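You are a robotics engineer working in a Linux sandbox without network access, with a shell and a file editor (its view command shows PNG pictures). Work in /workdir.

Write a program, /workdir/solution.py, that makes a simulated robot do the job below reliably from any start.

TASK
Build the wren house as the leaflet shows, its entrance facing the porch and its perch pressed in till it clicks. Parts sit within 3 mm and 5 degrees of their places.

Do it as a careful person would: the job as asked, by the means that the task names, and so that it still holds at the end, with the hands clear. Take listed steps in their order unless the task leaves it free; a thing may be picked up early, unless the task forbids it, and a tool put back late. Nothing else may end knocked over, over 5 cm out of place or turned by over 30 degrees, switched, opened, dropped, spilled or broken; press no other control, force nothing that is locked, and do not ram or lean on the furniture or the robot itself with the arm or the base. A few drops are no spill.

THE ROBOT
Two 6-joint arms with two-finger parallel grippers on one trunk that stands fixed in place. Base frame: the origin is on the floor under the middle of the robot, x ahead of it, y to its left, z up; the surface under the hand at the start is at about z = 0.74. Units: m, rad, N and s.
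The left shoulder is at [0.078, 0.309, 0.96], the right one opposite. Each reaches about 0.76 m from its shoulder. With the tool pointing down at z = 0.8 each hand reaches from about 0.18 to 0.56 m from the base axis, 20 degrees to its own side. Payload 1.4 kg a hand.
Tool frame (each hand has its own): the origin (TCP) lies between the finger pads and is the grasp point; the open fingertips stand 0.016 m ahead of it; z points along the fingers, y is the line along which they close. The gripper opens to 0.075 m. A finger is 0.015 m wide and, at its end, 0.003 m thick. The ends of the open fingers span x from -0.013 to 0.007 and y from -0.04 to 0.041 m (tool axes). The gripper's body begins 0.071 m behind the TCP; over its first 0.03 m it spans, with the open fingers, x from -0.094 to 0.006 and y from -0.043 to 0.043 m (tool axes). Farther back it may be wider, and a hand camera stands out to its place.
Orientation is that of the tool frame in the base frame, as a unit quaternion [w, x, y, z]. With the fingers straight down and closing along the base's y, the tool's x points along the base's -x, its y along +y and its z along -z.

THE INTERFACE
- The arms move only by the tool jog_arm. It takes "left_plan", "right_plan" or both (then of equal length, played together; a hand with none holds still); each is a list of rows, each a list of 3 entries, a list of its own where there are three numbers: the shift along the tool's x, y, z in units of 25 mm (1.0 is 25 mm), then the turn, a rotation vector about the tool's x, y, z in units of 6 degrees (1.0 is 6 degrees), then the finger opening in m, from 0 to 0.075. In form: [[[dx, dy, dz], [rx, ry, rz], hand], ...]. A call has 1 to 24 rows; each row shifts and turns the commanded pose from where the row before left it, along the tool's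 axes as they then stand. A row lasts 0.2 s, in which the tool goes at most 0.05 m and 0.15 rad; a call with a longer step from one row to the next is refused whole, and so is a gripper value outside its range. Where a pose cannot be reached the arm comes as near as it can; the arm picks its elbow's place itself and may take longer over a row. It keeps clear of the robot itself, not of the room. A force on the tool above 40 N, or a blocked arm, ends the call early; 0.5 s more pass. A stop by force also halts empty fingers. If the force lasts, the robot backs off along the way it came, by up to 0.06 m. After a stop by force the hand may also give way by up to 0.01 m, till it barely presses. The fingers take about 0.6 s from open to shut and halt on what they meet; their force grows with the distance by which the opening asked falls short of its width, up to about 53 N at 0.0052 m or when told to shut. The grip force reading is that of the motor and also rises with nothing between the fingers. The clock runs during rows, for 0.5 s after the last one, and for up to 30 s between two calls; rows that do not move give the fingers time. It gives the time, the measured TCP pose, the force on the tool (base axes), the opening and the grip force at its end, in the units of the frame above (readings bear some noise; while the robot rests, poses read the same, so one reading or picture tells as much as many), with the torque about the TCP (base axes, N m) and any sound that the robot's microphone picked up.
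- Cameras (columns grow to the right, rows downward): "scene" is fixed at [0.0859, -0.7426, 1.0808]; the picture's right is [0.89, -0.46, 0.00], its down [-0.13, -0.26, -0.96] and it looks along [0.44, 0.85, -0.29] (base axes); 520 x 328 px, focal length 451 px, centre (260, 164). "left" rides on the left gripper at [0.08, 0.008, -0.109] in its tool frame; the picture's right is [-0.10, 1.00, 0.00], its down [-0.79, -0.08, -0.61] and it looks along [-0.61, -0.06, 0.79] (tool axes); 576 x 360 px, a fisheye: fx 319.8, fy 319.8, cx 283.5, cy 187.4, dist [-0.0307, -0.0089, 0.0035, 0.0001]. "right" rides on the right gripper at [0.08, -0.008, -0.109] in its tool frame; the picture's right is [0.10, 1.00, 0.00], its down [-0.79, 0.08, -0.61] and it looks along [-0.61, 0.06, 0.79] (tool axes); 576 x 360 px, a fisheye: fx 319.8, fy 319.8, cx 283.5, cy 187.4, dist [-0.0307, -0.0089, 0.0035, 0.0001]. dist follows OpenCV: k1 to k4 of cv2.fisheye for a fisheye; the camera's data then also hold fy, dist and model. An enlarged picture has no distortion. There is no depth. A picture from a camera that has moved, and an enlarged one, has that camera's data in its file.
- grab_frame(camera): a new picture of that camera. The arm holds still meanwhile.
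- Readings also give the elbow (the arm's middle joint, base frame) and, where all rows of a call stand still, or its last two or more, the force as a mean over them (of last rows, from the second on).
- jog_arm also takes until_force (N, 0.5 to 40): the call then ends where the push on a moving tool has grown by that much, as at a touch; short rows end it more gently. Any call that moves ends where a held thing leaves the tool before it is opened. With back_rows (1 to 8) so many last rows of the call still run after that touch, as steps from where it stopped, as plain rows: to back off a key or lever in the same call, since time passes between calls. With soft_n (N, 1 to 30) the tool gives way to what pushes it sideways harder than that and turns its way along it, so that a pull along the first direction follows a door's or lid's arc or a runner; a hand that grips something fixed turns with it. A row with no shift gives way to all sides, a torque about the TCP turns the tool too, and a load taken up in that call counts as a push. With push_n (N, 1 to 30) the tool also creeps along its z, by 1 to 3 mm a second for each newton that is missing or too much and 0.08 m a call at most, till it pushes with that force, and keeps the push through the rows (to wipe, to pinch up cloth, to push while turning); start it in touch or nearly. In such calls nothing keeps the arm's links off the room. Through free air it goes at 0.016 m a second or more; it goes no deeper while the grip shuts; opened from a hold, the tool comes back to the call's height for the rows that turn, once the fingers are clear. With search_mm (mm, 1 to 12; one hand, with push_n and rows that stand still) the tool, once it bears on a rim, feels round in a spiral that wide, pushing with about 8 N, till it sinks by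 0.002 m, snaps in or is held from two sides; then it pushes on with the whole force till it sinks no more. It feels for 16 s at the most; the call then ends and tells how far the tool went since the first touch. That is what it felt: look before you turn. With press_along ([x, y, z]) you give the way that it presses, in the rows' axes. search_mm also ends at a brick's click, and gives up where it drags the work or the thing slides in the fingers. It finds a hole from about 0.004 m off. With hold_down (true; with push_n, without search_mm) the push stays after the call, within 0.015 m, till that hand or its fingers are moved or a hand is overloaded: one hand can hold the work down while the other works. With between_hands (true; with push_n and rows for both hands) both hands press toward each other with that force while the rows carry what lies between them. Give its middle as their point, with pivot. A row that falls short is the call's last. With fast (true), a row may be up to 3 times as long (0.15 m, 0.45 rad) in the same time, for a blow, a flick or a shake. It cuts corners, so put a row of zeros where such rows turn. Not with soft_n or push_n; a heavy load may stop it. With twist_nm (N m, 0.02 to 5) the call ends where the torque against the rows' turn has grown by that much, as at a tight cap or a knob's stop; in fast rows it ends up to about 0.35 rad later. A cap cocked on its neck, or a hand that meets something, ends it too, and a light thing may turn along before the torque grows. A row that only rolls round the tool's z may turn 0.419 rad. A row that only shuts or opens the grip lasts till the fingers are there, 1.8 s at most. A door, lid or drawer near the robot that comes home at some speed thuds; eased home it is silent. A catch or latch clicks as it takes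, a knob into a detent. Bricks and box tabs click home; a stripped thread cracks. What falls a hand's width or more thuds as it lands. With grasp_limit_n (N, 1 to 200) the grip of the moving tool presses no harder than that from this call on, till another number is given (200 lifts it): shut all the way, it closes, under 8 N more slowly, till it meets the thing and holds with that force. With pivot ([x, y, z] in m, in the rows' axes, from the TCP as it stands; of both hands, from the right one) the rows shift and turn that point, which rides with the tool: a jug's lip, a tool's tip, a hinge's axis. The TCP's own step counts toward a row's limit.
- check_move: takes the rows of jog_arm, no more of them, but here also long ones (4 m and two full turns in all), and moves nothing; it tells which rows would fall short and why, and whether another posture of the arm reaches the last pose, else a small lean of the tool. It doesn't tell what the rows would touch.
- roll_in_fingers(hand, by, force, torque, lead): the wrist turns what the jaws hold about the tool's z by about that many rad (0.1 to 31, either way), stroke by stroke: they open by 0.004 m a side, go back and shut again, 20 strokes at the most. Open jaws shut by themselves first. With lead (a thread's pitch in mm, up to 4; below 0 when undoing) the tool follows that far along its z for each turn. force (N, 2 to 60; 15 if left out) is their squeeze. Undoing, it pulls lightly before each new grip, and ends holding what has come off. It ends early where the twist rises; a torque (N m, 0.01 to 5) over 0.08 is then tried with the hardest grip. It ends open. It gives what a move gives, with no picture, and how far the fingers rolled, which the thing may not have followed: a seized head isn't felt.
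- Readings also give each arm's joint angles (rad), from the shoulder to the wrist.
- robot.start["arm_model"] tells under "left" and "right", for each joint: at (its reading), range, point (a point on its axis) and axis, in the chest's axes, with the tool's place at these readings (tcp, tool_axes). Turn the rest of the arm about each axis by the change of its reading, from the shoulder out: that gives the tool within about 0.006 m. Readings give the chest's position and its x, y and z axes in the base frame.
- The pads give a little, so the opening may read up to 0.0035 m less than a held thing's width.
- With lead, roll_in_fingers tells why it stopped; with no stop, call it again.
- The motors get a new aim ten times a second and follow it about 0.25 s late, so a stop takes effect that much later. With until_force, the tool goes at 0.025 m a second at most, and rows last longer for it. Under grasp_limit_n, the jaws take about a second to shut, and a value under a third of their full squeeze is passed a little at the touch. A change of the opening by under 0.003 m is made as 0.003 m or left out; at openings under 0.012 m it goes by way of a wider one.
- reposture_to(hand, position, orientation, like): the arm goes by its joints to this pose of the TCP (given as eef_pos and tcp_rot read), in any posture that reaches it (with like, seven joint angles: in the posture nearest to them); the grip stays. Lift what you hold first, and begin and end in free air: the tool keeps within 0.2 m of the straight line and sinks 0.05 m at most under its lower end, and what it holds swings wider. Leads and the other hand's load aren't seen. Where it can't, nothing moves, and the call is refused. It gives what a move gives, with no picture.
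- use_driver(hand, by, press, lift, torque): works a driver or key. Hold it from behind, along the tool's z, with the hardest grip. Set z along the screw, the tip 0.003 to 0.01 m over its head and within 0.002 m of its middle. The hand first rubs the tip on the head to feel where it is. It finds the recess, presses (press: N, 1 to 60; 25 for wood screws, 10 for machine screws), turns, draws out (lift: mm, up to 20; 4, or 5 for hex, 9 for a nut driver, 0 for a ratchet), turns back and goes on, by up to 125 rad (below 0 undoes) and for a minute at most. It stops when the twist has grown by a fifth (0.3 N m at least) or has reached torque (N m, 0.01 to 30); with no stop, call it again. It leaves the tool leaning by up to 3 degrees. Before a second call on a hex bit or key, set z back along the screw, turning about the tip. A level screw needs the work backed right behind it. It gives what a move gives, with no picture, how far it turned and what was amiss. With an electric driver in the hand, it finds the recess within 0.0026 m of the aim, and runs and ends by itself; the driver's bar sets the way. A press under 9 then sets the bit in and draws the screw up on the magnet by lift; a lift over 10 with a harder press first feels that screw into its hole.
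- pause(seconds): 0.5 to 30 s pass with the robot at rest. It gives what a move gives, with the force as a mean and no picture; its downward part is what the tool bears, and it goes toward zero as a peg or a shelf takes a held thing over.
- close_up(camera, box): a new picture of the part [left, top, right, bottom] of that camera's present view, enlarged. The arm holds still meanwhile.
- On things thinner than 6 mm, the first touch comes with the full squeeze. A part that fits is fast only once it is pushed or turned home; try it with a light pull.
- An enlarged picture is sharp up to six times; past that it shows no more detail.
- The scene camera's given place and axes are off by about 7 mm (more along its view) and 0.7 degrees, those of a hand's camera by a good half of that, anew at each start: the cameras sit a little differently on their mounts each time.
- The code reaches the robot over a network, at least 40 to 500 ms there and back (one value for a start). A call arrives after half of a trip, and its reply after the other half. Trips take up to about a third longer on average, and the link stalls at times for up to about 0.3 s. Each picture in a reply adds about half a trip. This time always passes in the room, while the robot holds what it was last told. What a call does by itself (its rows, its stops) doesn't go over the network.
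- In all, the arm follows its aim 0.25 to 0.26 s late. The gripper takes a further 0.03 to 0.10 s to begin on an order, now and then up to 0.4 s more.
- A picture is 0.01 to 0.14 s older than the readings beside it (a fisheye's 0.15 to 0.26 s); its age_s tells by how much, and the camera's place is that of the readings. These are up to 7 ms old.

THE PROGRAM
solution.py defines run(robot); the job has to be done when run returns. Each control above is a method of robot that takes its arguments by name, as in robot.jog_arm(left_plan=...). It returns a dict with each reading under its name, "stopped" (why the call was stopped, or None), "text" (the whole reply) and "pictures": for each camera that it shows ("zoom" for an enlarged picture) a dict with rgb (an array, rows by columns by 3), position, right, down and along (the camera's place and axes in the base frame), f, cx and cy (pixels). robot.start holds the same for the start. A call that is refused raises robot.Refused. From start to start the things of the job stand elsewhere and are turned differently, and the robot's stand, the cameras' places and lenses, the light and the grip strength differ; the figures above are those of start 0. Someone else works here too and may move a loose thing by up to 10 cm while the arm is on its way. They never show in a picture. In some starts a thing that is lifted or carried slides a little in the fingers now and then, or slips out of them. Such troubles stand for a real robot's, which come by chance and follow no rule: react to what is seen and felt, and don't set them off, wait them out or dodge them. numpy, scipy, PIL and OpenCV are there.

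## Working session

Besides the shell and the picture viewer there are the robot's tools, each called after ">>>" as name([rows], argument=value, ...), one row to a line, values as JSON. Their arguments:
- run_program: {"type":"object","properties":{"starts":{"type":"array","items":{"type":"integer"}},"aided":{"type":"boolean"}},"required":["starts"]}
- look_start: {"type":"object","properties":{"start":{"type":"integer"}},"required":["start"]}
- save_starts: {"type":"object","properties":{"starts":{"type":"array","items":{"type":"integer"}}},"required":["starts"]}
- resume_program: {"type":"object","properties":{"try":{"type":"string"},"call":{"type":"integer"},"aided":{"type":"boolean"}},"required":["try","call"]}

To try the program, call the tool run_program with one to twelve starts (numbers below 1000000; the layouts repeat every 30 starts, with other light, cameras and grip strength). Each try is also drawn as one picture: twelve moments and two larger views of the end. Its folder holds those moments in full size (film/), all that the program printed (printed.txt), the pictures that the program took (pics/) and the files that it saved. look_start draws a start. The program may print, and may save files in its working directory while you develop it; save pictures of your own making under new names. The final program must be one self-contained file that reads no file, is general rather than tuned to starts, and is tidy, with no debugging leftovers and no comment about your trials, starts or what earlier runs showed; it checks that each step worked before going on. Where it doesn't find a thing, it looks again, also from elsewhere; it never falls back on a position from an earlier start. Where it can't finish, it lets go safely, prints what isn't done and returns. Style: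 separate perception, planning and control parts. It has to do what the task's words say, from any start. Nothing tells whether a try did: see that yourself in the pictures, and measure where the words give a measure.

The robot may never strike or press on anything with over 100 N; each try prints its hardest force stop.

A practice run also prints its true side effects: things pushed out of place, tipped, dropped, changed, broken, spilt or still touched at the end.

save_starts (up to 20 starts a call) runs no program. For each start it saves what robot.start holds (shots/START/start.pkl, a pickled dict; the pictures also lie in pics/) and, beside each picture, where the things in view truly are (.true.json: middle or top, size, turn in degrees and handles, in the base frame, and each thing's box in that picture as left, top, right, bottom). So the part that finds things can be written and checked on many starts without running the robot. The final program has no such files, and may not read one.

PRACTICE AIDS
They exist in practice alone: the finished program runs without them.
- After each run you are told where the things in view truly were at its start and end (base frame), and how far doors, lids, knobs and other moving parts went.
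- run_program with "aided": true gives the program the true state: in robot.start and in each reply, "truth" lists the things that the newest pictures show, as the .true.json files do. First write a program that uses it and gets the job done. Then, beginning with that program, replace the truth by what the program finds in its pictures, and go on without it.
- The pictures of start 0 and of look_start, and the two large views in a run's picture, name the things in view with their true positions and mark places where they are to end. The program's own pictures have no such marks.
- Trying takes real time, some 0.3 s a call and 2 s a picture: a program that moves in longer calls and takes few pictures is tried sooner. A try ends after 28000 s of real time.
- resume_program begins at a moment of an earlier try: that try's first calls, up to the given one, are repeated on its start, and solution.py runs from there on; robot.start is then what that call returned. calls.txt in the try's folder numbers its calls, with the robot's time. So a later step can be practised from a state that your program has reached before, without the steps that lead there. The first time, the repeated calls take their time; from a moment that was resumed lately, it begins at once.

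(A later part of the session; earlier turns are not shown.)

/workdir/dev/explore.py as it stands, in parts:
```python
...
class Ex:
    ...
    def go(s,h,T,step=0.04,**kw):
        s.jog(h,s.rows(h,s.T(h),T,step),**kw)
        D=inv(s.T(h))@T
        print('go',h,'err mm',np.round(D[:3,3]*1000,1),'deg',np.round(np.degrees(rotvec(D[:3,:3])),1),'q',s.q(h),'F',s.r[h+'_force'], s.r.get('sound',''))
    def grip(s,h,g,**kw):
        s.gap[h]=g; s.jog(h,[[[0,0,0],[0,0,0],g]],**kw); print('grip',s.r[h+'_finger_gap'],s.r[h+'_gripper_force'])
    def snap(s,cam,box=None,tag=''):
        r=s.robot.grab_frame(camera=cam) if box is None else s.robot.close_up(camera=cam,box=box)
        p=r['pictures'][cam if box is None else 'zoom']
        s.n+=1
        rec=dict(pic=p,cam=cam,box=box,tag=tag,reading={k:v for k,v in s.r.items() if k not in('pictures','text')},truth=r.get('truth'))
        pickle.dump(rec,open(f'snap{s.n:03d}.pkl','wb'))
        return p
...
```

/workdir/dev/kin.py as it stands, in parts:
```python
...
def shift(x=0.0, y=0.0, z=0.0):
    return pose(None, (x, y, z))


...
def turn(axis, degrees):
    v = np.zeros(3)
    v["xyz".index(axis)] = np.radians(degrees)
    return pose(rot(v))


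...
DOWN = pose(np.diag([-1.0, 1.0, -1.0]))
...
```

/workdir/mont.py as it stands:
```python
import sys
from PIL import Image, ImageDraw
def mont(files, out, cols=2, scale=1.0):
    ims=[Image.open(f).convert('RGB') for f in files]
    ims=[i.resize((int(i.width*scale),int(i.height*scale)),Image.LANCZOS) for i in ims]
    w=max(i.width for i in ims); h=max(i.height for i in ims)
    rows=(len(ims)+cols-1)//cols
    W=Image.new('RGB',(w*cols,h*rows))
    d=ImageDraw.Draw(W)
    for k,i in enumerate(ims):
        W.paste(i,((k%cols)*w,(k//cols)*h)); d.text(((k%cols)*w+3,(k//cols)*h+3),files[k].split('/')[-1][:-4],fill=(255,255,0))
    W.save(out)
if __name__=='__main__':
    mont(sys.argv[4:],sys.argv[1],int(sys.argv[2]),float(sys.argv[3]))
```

>>> run_program(starts=[0], aided=true)

```text
start 0: the program ran to its end; ended at 29 s after 36 calls; force stops 0; side effects: none; picture: runs/006_start0/film.png
truly, at the start (base frame, m): wren house floor middle [0.439, 0.062, 0.749], turned -75.0 degrees; plain gable middle [0.549, 0.353, 0.828], turned -86.0 degrees; entrance gable middle [0.479, 0.347, 0.828], turned -86.0 degrees; wren house wall middle [0.404, 0.341, 0.803], turned -86.0 degrees; roof panel middle [0.501, -0.158, 0.759], turned -87.0 degrees; wren house wall middle [0.334, 0.336, 0.803], turned -86.0 degrees; roof panel middle [0.506, -0.278, 0.759], turned -87.0 degrees; ridge beam middle [0.347, -0.189, 0.758], turned 3.0 degrees; perch middle [0.389, -0.306, 0.755], turned -155.0 degrees; slotted wall board middle [0.439, 0.344, 0.752], turned -86.0 degrees; roof parts board middle [0.448, -0.22, 0.751], turned -87.0 degrees
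truly, at the end (base frame, m): wren house floor middle [0.439, 0.062, 0.749], turned -75.0 degrees; plain gable middle [0.549, 0.353, 0.828], turned -86.0 degrees; entrance gable middle [0.479, 0.347, 0.828], turned -86.0 degrees; wren house wall middle [0.404, 0.341, 0.803], turned -86.0 degrees; roof panel middle [0.501, -0.158, 0.759], turned -87.0 degrees; wren house wall middle [0.334, 0.336, 0.803], turned -86.0 degrees; roof panel middle [0.506, -0.278, 0.759], turned -87.0 degrees; ridge beam middle [0.347, -0.189, 0.758], turned 3.0 degrees; perch middle [0.389, -0.306, 0.755], turned -155.0 degrees; slotted wall board middle [0.439, 0.344, 0.752], turned -86.0 degrees; roof parts board middle [0.448, -0.22, 0.751], turned -87.0 degrees; wren house leaflet middle [0.739, 0.147, 0.873], turned -96.0 degrees
left [[-9.810e-02 -7.864e-01 -6.100e-01  7.990e-02]
 [ 9.951e-01 -7.700e-02 -6.080e-02  8.800e-03]
 [ 9.000e-04 -6.129e-01  7.900e-01 -1.088e-01]
 [ 0.000e+00  0.000e+00  0.000e+00  1.000e+00]]
[[ 1.0e+00  3.0e-03 -1.3e-03 -0.0e+00]
 [-3.0e-03  1.0e+00  1.6e-03  1.0e-04]
 [ 1.3e-03 -1.6e-03  1.0e+00 -6.0e-04]
 [ 0.0e+00  0.0e+00  0.0e+00  1.0e+00]]
right [[ 0.0969 -0.787  -0.6094  0.0801]
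 [ 0.9953  0.0751  0.0613 -0.0076]
 [-0.0024 -0.6124  0.7906 -0.1101]
 [ 0.      0.      0.      1.    ]]
[[ 1.0e+00  8.0e-04 -8.0e-04 -4.0e-04]
 [-8.0e-04  1.0e+00 -1.9e-03  0.0e+00]
 [ 8.0e-04  1.9e-03  1.0e+00 -1.0e-04]
 [ 0.0e+00  0.0e+00  0.0e+00  1.0e+00]]
go right err mm [-0.5 -0.6  0.9] deg [ 0.1 -0.1 -0.5] q [0.208 0.093 2.218 0.49  1.637 0.202] F [0.1, -0.1, 1.8] 
go right err mm [ 0.5  0.2 -0.6] deg [-0.3  0.2  0.2] q [ 0.002  0.571  1.745  0.82   1.576 -0.002] F [-1.0, 0.7, -0.5] 
go right err mm [ 0.7  0.9 -0.2] deg [0.  0.3 0.2] q [0.281 1.075 0.838 1.225 1.573 0.274] F [-3.6, -1.8, -1.4] 
go right err mm [ 0.6 -2.2  1.1] deg [ 1.  -0.2 -0.6] q [ 0.478  0.421  1.979  0.759  1.564 -0.911] F [1.8, 0.2, -0.7] 
go right err mm [-48.5  17.9  -7.7] deg [0.1 0.7 8.4] q [ 0.723  1.253  0.358  1.52   1.567 -0.122] F [1.8, 0.8, -1.0] 
go right err mm [-44.9  18.5  50.5] deg [ 0.2  1.  31.4] q [ 0.723  1.265  0.34   1.518  1.571 -0.087] F [1.3, 1.4, -1.1] 
grip 0.0 41.2
grip 0.075 0.0
go right err mm [ 1.6 -0.3  1.1] deg [-0.5  0.3 -0.2] q [0.005 0.052 1.887 1.196 1.58  0.007] F [1.5, 1.0, 0.5] 
go left err mm [ 0.6 -0.2  1. ] deg [-0.1  0.5 -0.3] q [-0.096  0.627  1.033  1.473  1.567 -0.103] F [-1.9, 0.2, -1.9] 
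go left err mm [ 0.2  1.1 -1.1] deg [-0.6 -0.1  0.6] q [ 0.01   0.442  1.328  1.381  1.571 -1.48 ] F [-2.9, -0.8, -0.8] 
go left err mm [ 3.2 13.3  7.4] deg [3.6 0.2 0.1] q [-0.01   0.84   0.771  1.468  1.571 -1.508] F [-3.6, -0.8, -1.5] 
[[ 1.0e+00 -7.0e-04 -1.0e-04  0.0e+00]
 [ 7.0e-04  1.0e+00  1.1e-03 -2.0e-04]
 [ 1.0e-04 -1.1e-03  1.0e+00 -3.0e-04]
 [ 0.0e+00  0.0e+00  0.0e+00  1.0e+00]]
[[ 1.0e+00 -1.0e-04 -4.0e-04 -3.0e-04]
 [ 1.0e-04  1.0e+00  1.2e-03  0.0e+00]
 [ 4.0e-04 -1.2e-03  1.0e+00 -0.0e+00]
 [ 0.0e+00  0.0e+00  0.0e+00  1.0e+00]]
```

```bash
cd /workdir; ls runs/006_start0/pics/*.png | xargs -n1 basename | tr '\n' ' '; cd runs/006_start0/pics; python3 ../../../mont.py /tmp/m.png 3 1.0 001_zoom.png 002_zoom.png 005_zoom.png 008_zoom.png 003_right.png 006_right.png 009_right.png 011_right.png 017_right.png;  python3 ../../../mont.py /tmp/m2.png 3 1.0 004_zoom.png 007_zoom.png 010_zoom.png 016_zoom.png 022_zoom.png 024_zoom.png
```

```text
000_left.png 000_right.png 000_scene.png 001_zoom.png 002_zoom.png 004_right.png 005_zoom.png 006_zoom.png 008_right.png 009_zoom.png 010_zoom.png 013_right.png 014_zoom.png 017_right.png 018_zoom.png 020_right.png 021_zoom.png 023_right.png 024_zoom.png 027_right.png 028_zoom.png 033_left.png 034_zoom.png 036_left.png 037_zoom.png 040_left.png 041_zoom.png Traceback (most recent call last):
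  File "/workdir/runs/006_start0/pics/../../../mont.py", line 14, in <module>
    mont(sys.argv[4:],sys.argv[1],int(sys.argv[2]),float(sys.argv[3]))
    ~~~~^^^^^^^^^^^^^^^^^^^^^^^^^^^^^^^^^^^^^^^^^^^^^^^^^^^^^^^^^^^^^^
  File "/workdir/runs/006_start0/pics/../../../mont.py", line 4, in mont
    ims=[Image.open(f).convert('RGB') for f in files]
         ~~~~~~~~~~^^^
    fp = builtins.open(filename, "rb")
FileNotFoundError: [Errno 2] No such file or directory: '008_zoom.png'
Traceback (most recent call last):
  File "/workdir/runs/006_start0/pics/../../../mont.py", line 14, in <module>
    mont(sys.argv[4:],sys.argv[1],int(sys.argv[2]),float(sys.argv[3]))
    ~~~~^^^^^^^^^^^^^^^^^^^^^^^^^^^^^^^^^^^^^^^^^^^^^^^^^^^^^^^^^^^^^^
  File "/workdir/runs/006_start0/pics/../../../mont.py", line 4, in mont
    ims=[Image.open(f).convert('RGB') for f in files]
         ~~~~~~~~~~^^^
FileNotFoundError: [Errno 2] No such file or directory: '004_zoom.png'
```

View /tmp/m.png

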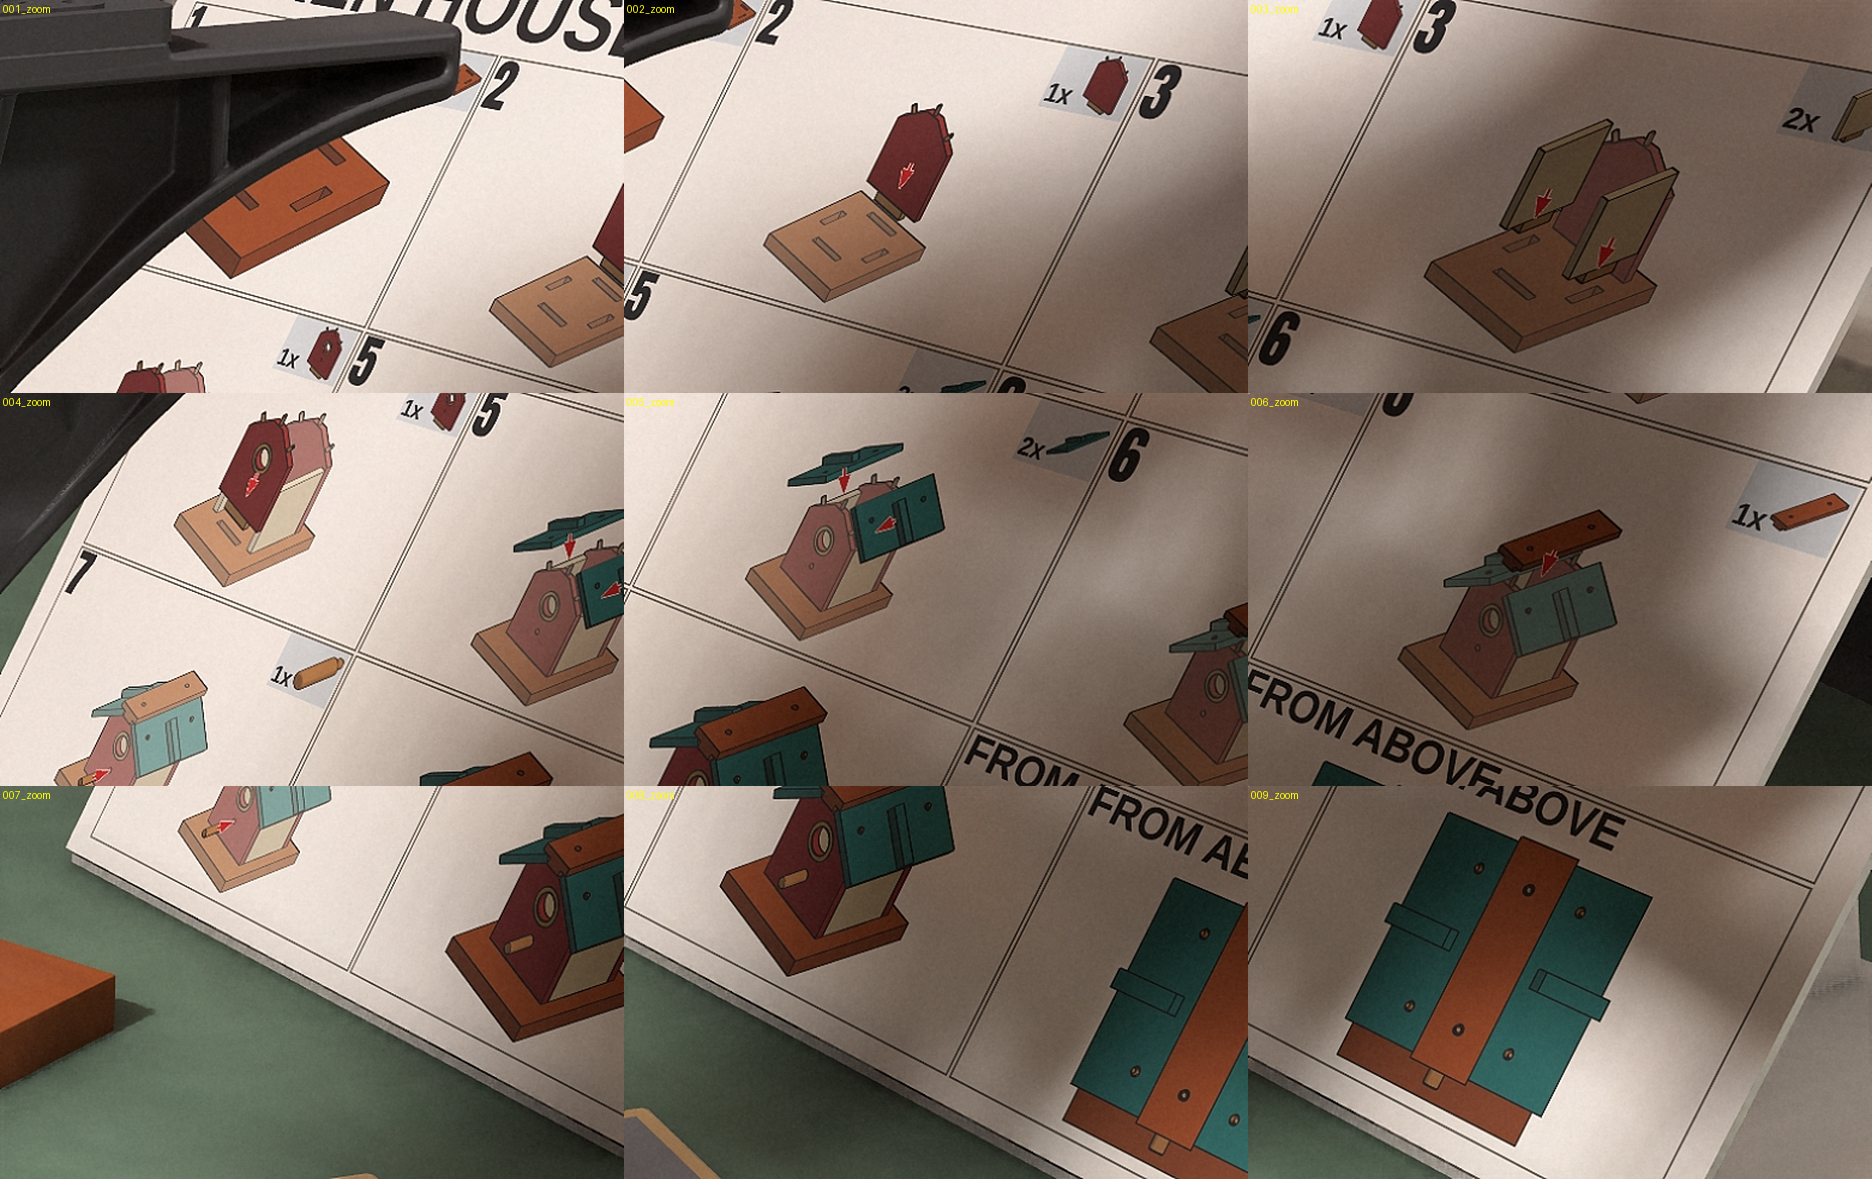

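View /tmp/m2.png

```text
The path /tmp/m2.png does not exist. Please provide a valid path.
```

```bash
cd /workdir/runs/006_start0/pics; python3 ../../../mont.py /tmp/m.png 3 1.0 001_zoom.png 002_zoom.png 006_zoom.png 010_zoom.png 008_right.png 027_right.png;  python3 ../../../mont.py /tmp/m2.png 3 1.0 005_zoom.png 009_zoom.png 014_zoom.png 021_zoom.png 037_zoom.png 041_zoom.png
```

```text
(no output)
```

View /tmp/m.png

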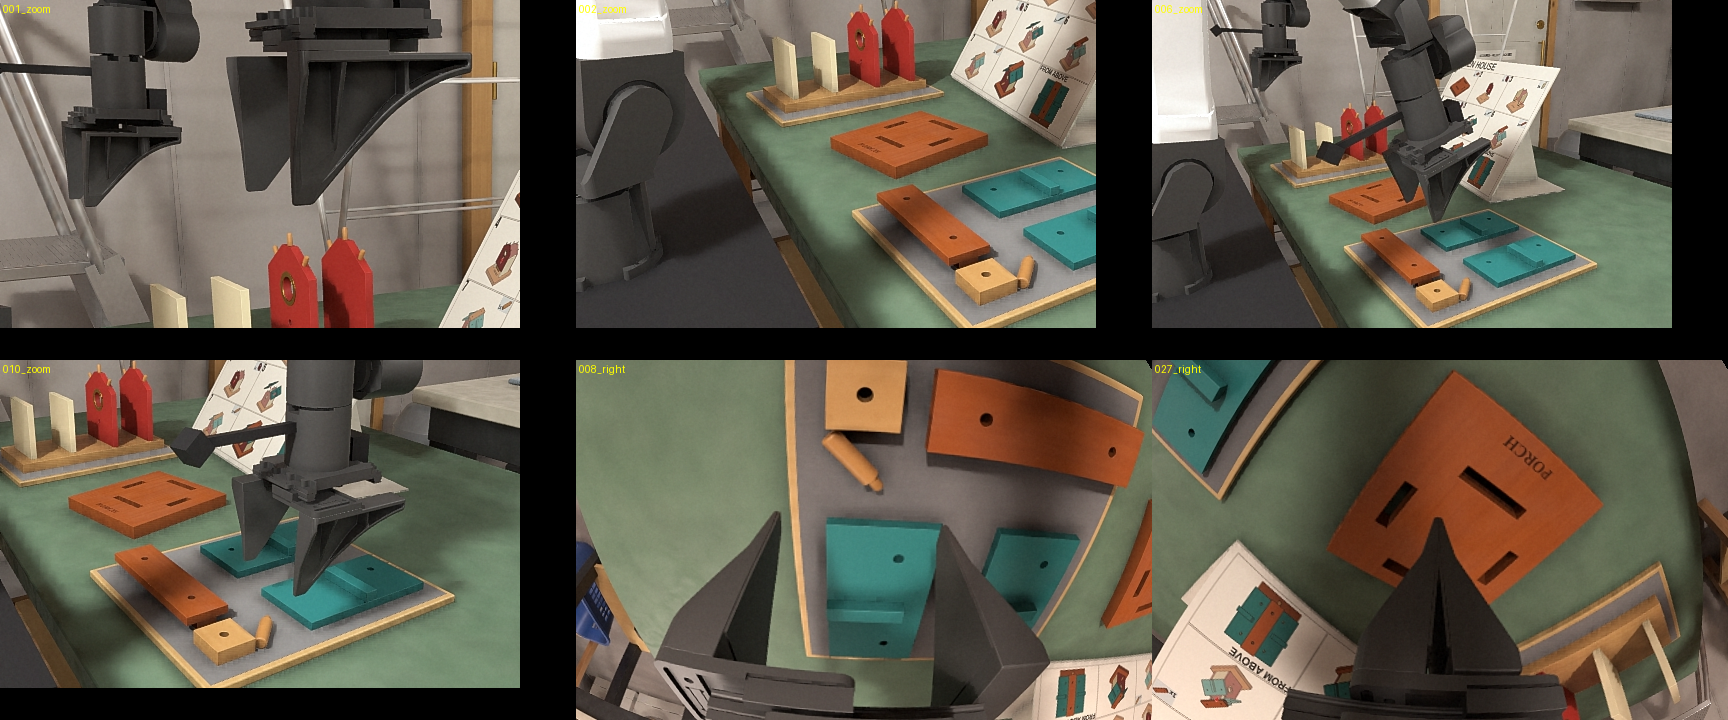

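View /tmp/m2.png

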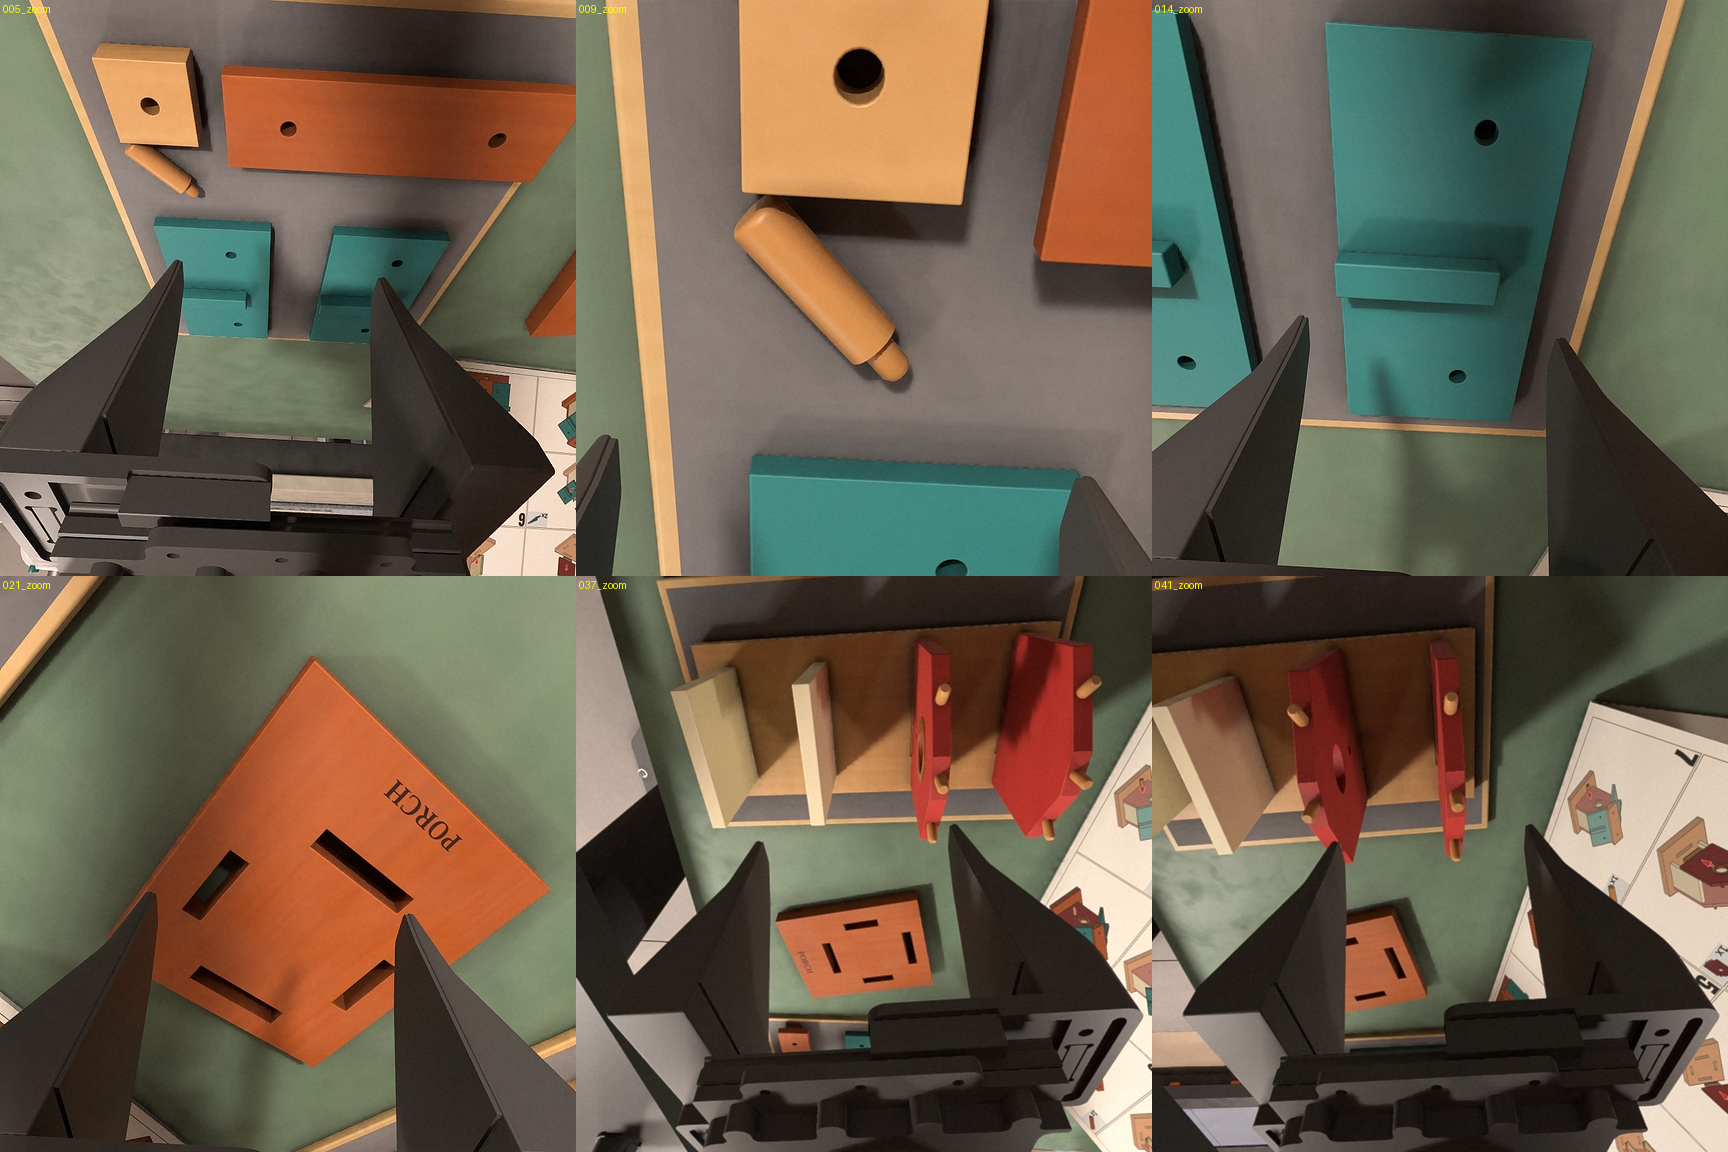

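```bash
cd /workdir; python3 - <<'EOF'
from PIL import Image
W=Image.new('RGB',(384*5,240*6))
for i in range(30):
    W.paste(Image.open(f'/workdir/shots/{i}/pics/000_{"right" if i%2 else "left"}.png').resize((384,240),Image.LANCZOS),((i%5)*384,(i//5)*240))
W.save('/tmp/m.png')
import pickle,numpy as np
for i in range(0,30):
    s=pickle.load(open(f'shots/{i}/start.pkl','rb'))
    p=s['pictures']['right'];q=s['pictures']['left']
    print(i,s['left_eef_pos'],s['right_eef_pos'],p['f'],p['cx'],p['cy'],p['dist'][0],q['f'],q['cx'],p['rgb'].shape,s['chest position'], s['right_tcp_rot']) if i<12 else None
EOF
```

```text
0 [0.2737, 0.4388, 0.9587] [0.2851, -0.1741, 1.0272] 319.8 283.5 187.4 -0.0307 319.8 283.5 (360, 576, 3) [0.0001, 0.0001, 0.96] [0.001, -0.003, 1.0, 0.002]
1 [0.2917, 0.4079, 0.9589] [0.3143, -0.2394, 0.9613] 319.8 283.5 187.4 -0.0307 319.8 283.5 (360, 576, 3) [-0.0, -0.0001, 0.9601] [0.001, -0.001, 1.0, 0.003]
2 [0.279, 0.4311, 0.9897] [0.3078, -0.2989, 0.9902] 319.8 283.5 187.4 -0.0307 319.8 283.5 (360, 576, 3) [-0.0001, 0.0, 0.96] [0.001, -0.003, 1.0, 0.003]
3 [0.3182, 0.1053, 0.9614] [0.3363, -0.2067, 0.9613] 319.8 283.5 187.4 -0.0307 319.8 283.5 (360, 576, 3) [-0.0002, -0.0, 0.9598] [0.0, -0.003, 1.0, 0.003]
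4 [0.2663, 0.4517, 0.9596] [0.2491, -0.1121, 1.0253] 319.8 283.5 187.4 -0.0307 319.8 283.5 (360, 576, 3) [0.0001, 0.0002, 0.96] [-0.001, -0.002, 1.0, 0.002]
5 [0.2557, 0.0952, 1.0144] [0.3079, -0.3006, 1.0126] 319.8 283.5 187.4 -0.0307 319.8 283.5 (360, 576, 3) [0.0, -0.0001, 0.9599] [0.001, -0.003, 1.0, -0.002]
6 [0.3041, 0.1369, 1.0179] [0.2651, -0.4577, 0.9603] 319.8 283.5 187.4 -0.0307 319.8 283.5 (360, 576, 3) [-0.0, -0.0, 0.96] [-0.001, 0.003, 1.0, -0.004]
7 [0.3474, 0.1867, 0.9616] [0.3152, -0.1092, 0.9618] 319.8 283.5 187.4 -0.0307 319.8 283.5 (360, 576, 3) [0.0002, 0.0002, 0.9601] [0.0, -0.002, 1.0, 0.004]
8 [0.2874, 0.4215, 0.9929] [0.278, -0.1854, 1.0282] 319.8 283.5 187.4 -0.0307 319.8 283.5 (360, 576, 3) [0.0, -0.0, 0.96] [0.0, -0.001, 1.0, 0.003]
9 [0.306, 0.3772, 0.9593] [0.3994, -0.3002, 0.9602] 319.8 283.5 187.4 -0.0307 319.8 283.5 (360, 576, 3) [-0.0001, 0.0001, 0.96] [0.002, -0.002, 1.0, 0.001]
10 [0.2362, 0.4875, 0.9803] [0.2632, -0.0746, 0.9817] 319.8 283.5 187.4 -0.0307 319.8 283.5 (360, 576, 3) [0.0001, 0.0001, 0.9602] [0.001, -0.004, 1.0, -0.003]
11 [0.2896, 0.4153, 0.9598] [0.3413, -0.1987, 0.9615] 319.8 283.5 187.4 -0.0307 319.8 283.5 (360, 576, 3) [-0.0, 0.0, 0.96] [0.001, -0.003, 1.0, 0.004]
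```

View /tmp/m.png

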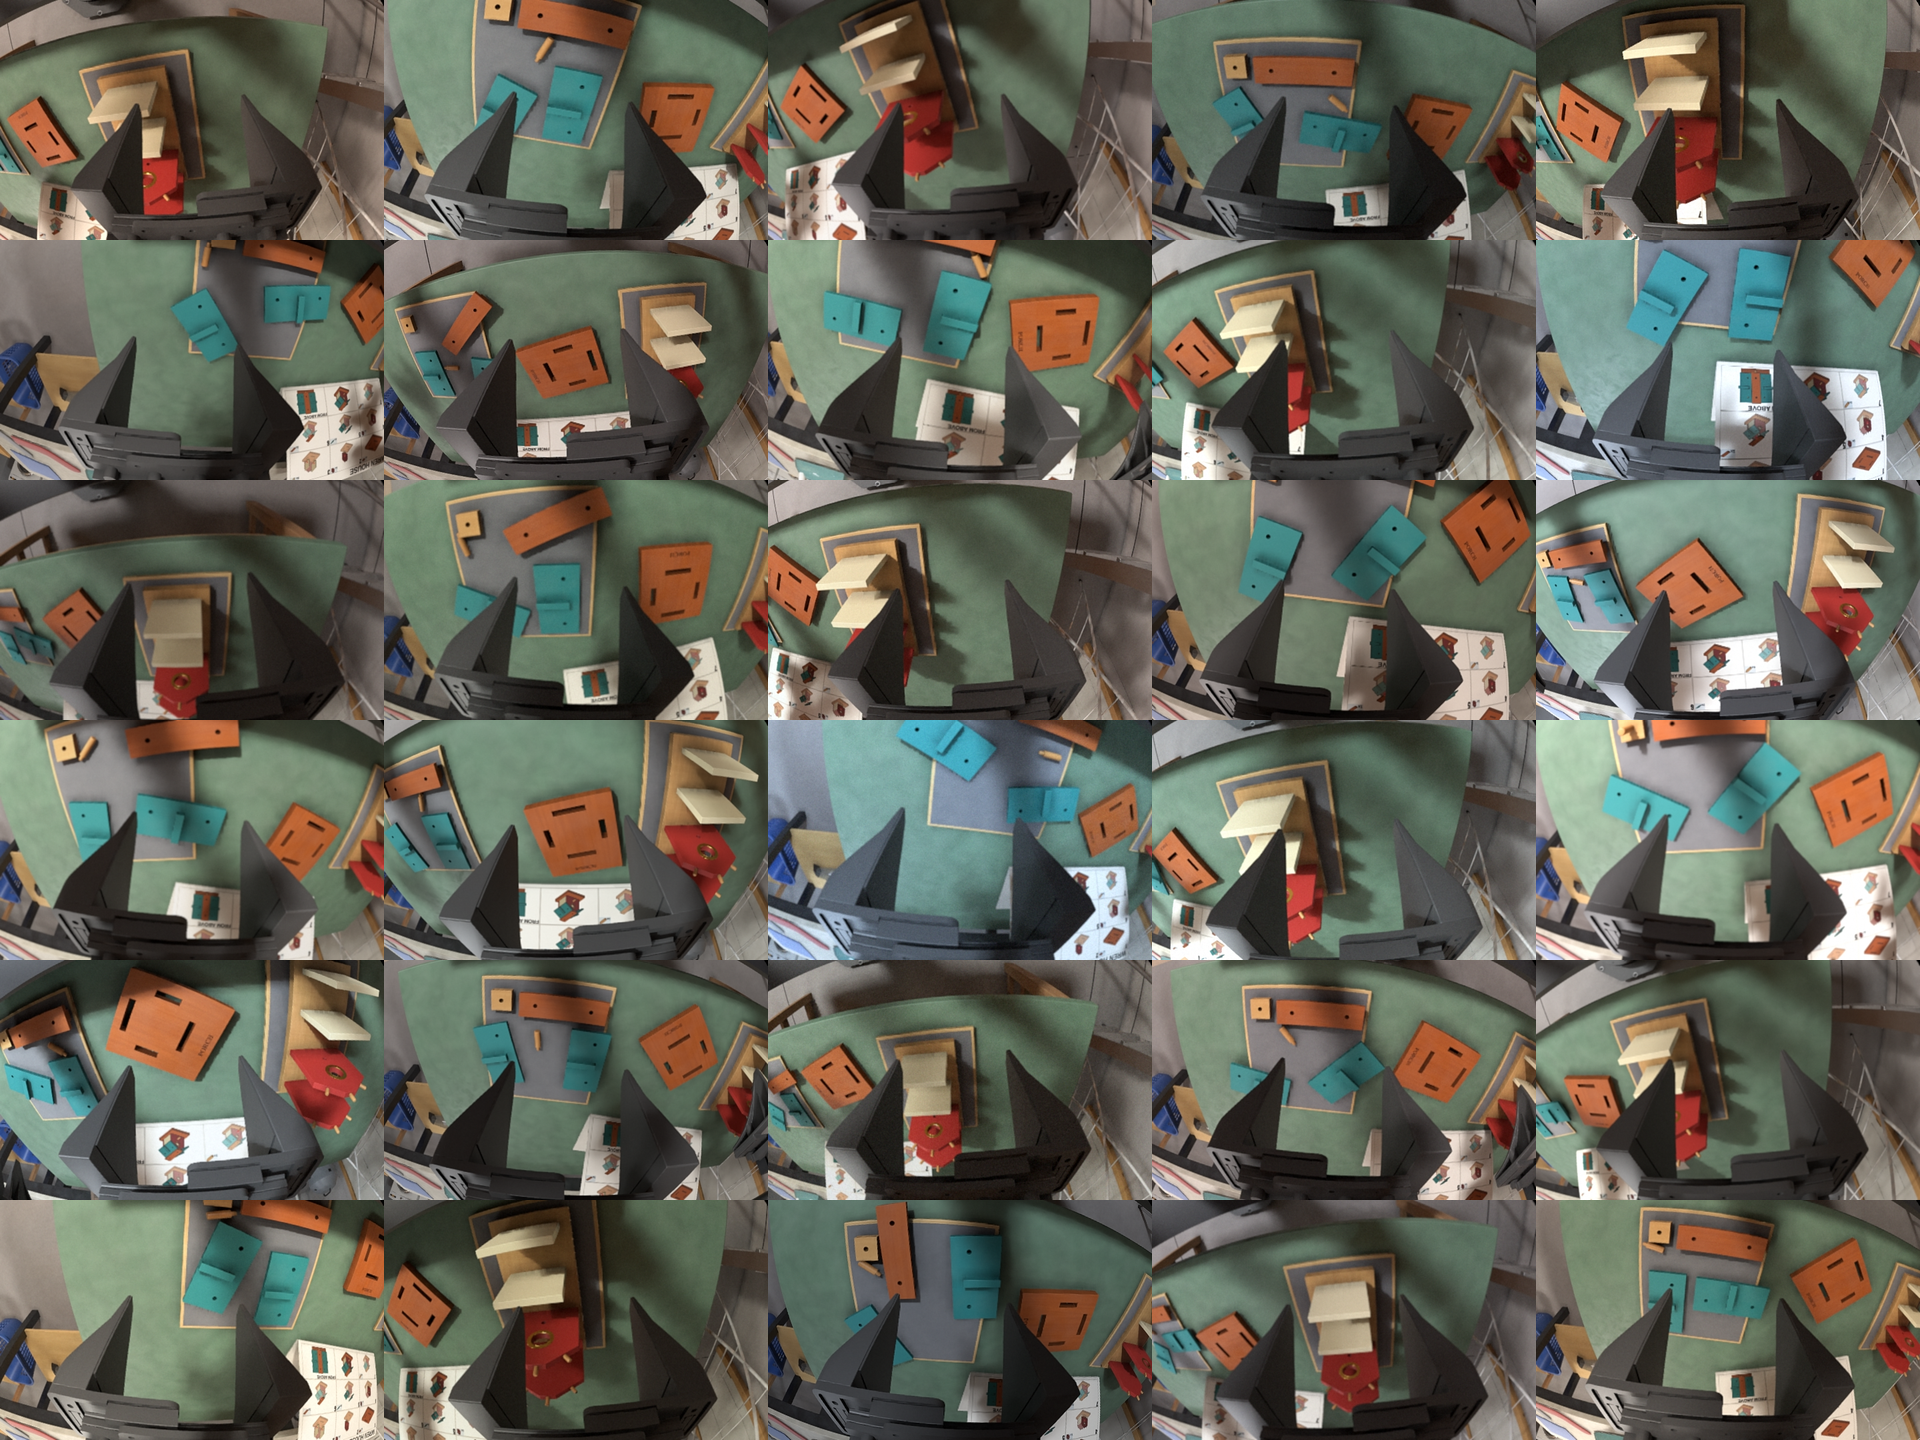

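```bash
cd /workdir; cat > solution.py <<'EOF'
import sys; sys.path.insert(0,'/workdir/dev')
from explore import *
def run(robot):
    e=Ex(robot)
    sc=robot.start['pictures']['scene']
    def zoom(P,w,tag=''):
        d=np.array(P)-sc['position']; z=d@sc['along']
        u=sc['cx']+sc['f']*(d@sc['right'])/z; v=sc['cy']+sc['f']*(d@sc['down'])/z
        h=w*sc['f']/z/2
        e.snap('scene',[int(u-h*1.58),int(v-h),int(u+h*1.58),int(v+h)],tag)
    def D(x,y,z,yaw=0,pitch=0): return shift(x,y,z)@turn('z',yaw)@DOWN@turn('y',pitch)
    def truth(n):
        r=robot.grab_frame(camera='scene')
        for t in r['truth']:
            if t['name']==n: print(t)
    e.go('right',D(0.25,-0.40,1.0,0))
    e.grip('left',0.04)
    for name,x,y,z in (('entrance gable',0.479,0.347,0.865),('wren house wall',0.404,0.341,0.835)):
        e.go('left',D(x,y,0.95,-86)); e.snap('left',[138,0,438,300])
        e.go('left',D(x,y,z,-86),step=0.02); e.snap('left',[138,0,438,300])
        e.grip('left',0.0); e.snap('left',[138,0,438,300]); truth(name)
        e.go('left',D(x,y,z+0.03,-86),step=0.01)
        e.go('left',D(x,0.2,z+0.04,-86))
        e.go('left',D(0.40,0.12,z+0.04,-19)); truth(name)
        e.snap('left',[138,0,438,300])
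        zoom((0.4,0.12,0.868 if z>0.85 else 0.843),0.19 if z>0.85 else 0.14); zoom((0.4,0.12,0.805),0.07)
        if z>0.85:
            zoom((0.4,0.12,0.92),0.08)
        e.go('left',D(0.40,0.12,z+0.04,-109)); zoom((0.4,0.12,0.805),0.07); e.snap('left',[138,0,438,300])
        e.go('left',D(x,0.2,z+0.04,-86))
        e.go('left',D(x,y,z+0.02,-86)); e.go('left',D(x,y,z+0.02,-86)); e.snap('left',[138,0,438,300])
        e.go('left',D(x,y,z-0.002,-86),until_force=8); truth(name)
        e.grip('left',0.04)
        e.go('left',D(x,y,0.95,-86)); truth(name)
    e.go('left',D(0.3,0.45,1.0,0))
    for name,x,y,z,yaw,g in (('ridge beam',0.347,-0.189,0.774,93,0.075),('roof panel',0.501,-0.168,0.778,93,0.04)):
        e.grip('right',g)
        e.go('right',D(x,y,0.85,yaw)); e.snap('right',[138,0,438,300])
        e.go('right',D(x,y,z,yaw),until_force=8); e.snap('right',[138,0,438,300])
        e.grip('right',0.0); truth(name)
        e.go('right',D(x,y,0.85,yaw))
        e.go('right',D(0.35,-0.3,0.95,59)@turn('y',-20)); zoom((0.35,-0.3,0.935),0.12); e.snap('right',[108,0,468,360]); truth(name)
        e.go('right',D(0.35,-0.3,0.95,-31)@turn('x',20)); zoom((0.35,-0.3,0.935),0.12); truth(name)
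        e.go('right',D(x,y,0.85,yaw)); e.go('right',D(x,y,z,yaw),until_force=8)
        e.grip('right',g); e.go('right',D(x,y,0.85,yaw))
EOF
```

```text
(no output)
```

>>> run_program(starts=[0], aided=true)

```text
start 0: the program ran to its end; ended at 112 s after 94 calls; force stops 0; side effects: none; picture: runs/007_start0/film.png
truly, at the start (base frame, m): wren house floor middle [0.439, 0.062, 0.749], turned -75.0 degrees; plain gable middle [0.549, 0.353, 0.828], turned -86.0 degrees; entrance gable middle [0.479, 0.347, 0.828], turned -86.0 degrees; wren house wall middle [0.404, 0.341, 0.803], turned -86.0 degrees; roof panel middle [0.501, -0.158, 0.759], turned -87.0 degrees; wren house wall middle [0.334, 0.336, 0.803], turned -86.0 degrees; roof panel middle [0.506, -0.278, 0.759], turned -87.0 degrees; ridge beam middle [0.347, -0.189, 0.758], turned 3.0 degrees; perch middle [0.389, -0.306, 0.755], turned -155.0 degrees; slotted wall board middle [0.439, 0.344, 0.752], turned -86.0 degrees; roof parts board middle [0.448, -0.22, 0.751], turned -87.0 degrees
truly, at the end (base frame, m): wren house floor middle [0.439, 0.062, 0.749], turned -75.0 degrees; plain gable middle [0.548, 0.353, 0.828], turned -86.0 degrees; entrance gable middle [0.478, 0.348, 0.828], turned -85.0 degrees; wren house wall middle [0.403, 0.34, 0.803], turned -85.0 degrees; roof panel middle [0.5, -0.161, 0.759], turned -87.0 degrees; wren house wall middle [0.333, 0.336, 0.803], turned -85.0 degrees; roof panel middle [0.506, -0.278, 0.759], turned -87.0 degrees; ridge beam middle [0.346, -0.189, 0.758], turned 3.0 degrees; perch middle [0.387, -0.304, 0.755], turned 137.0 degrees; roof parts board middle [0.448, -0.22, 0.751], turned -87.0 degrees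; slotted wall board middle [0.438, 0.344, 0.752], turned -85.0 degrees; wren house leaflet middle [0.739, 0.147, 0.873], turned -96.0 degrees
 [0.899, 0.971]}
go right err mm [ 0.7 -0.9  0.9] deg [ 0.6 -0.2 -0. ] q [0.07  0.398 1.506 1.438 1.843 0.639] F [-1.8, -0.2, -0.7] 
{'name': 'ridge beam', 'centre': [0.351, -0.304, 0.935], 'size': [0.046, 0.16, 0.018], 'yaw': -121.0, 'tilt': 19, 'foot_top_z': [0.919, 0.951]}
go right err mm [-2.6 -1.8  0.4] deg [ 0.2 -0.5 -0.2] q [ 0.497  0.314  1.995  0.838  1.576 -1.121] F [0.3, 0.6, 0.4] 
go right err mm [ 1.3 -0.6  2.6] deg [ 0.2  0.1 -0. ] q [ 0.501  0.49   2.093  0.564  1.567 -1.121] F [0.6, 0.8, 1.4] 
grip 0.075 0.0
go right err mm [-0.4 -0.7 -2.3] deg [ 0.4  0.1 -0.2] q [ 0.496  0.325  1.991  0.831  1.567 -1.122] F [0.2, 1.4, -0.7] 
grip 0.04 0.1
go right err mm [0.6 0.3 0.4] deg [-0.3  0.2 -0.1] q [ 0.382  0.874  1.091  1.169  1.569 -1.239] F [-2.9, -1.3, -0.5] 
go right err mm [-0.1 -0.   1.3] deg [ 0.1 -0.1  0.2] q [ 0.382  0.967  1.21   0.967  1.573 -1.244] F [0.5, 0.7, 1.1] 
grip 0.013 52.7
{'name': 'roof panel', 'centre': [0.5, -0.158, 0.759], 'size': [0.078, 0.152, 0.02], 'yaw': -87.0, 'tilt': 0, 'foot_top_z': [0.749, 0.769]}
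{'name': 'roof panel', 'centre': [0.506, -0.278, 0.759], 'size': [0.078, 0.152, 0.02], 'yaw': -87.0, 'tilt': 0, 'foot_top_z': [0.749, 0.769]}
go right err mm [-0.1  0.2 -3.8] deg [ 0.3 -0.2  0.2] q [ 0.382  0.888  1.08   1.178  1.573 -1.244] F [-0.7, 0.4, -1.9] 
go right err mm [0.9 2.3 1.8] deg [-0.3 -0.1  0.1] q [-0.047  0.002  1.92   1.045  1.269 -1.051] F [1.8, 0.7, -0.2] 
{'name': 'roof panel', 'centre': [0.36, -0.287, 0.937], 'size': [0.078, 0.152, 0.02], 'yaw': -122.0, 'tilt': 20, 'foot_top_z': [0.914, 0.961]}
{'name': 'roof panel', 'centre': [0.506, -0.278, 0.759], 'size': [0.078, 0.152, 0.02], 'yaw': -87.0, 'tilt': 0, 'foot_top_z': [0.749, 0.769]}
go right err mm [-1.7 -1.6  0.9] deg [0.6 0.2 0.2] q [0.079 0.387 1.52  1.431 1.847 0.642] F [-2.3, -0.3, -0.4] 
{'name': 'roof panel', 'centre': [0.357, -0.307, 0.932], 'size': [0.078, 0.152, 0.02], 'yaw': 149.0, 'tilt': 20, 'foot_top_z': [0.897, 0.968]}
{'name': 'roof panel', 'centre': [0.506, -0.278, 0.759], 'size': [0.078, 0.152, 0.02], 'yaw': -87.0, 'tilt': 0, 'foot_top_z': [0.749, 0.769]}
go right err mm [-2.9 -0.9 -0.8] deg [ 0.2  0.  -0.7] q [ 0.375  0.876  1.093  1.175  1.569 -1.236] F [-4.4, -1.1, -0.8] 
go right err mm [-0.1 -0.6  2.3] deg [ 0.3 -0.2 -0. ] q [ 0.382  0.969  1.204  0.976  1.571 -1.241] F [-3.0, -2.1, 2.4] 
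grip 0.04 0.0
go right err mm [-0.   0.1 -3. ] deg [-0.2 -0.   0.2] q [ 0.382  0.878  1.096  1.164  1.571 -1.244] F [-0.5, -0.1, -0.1]
```

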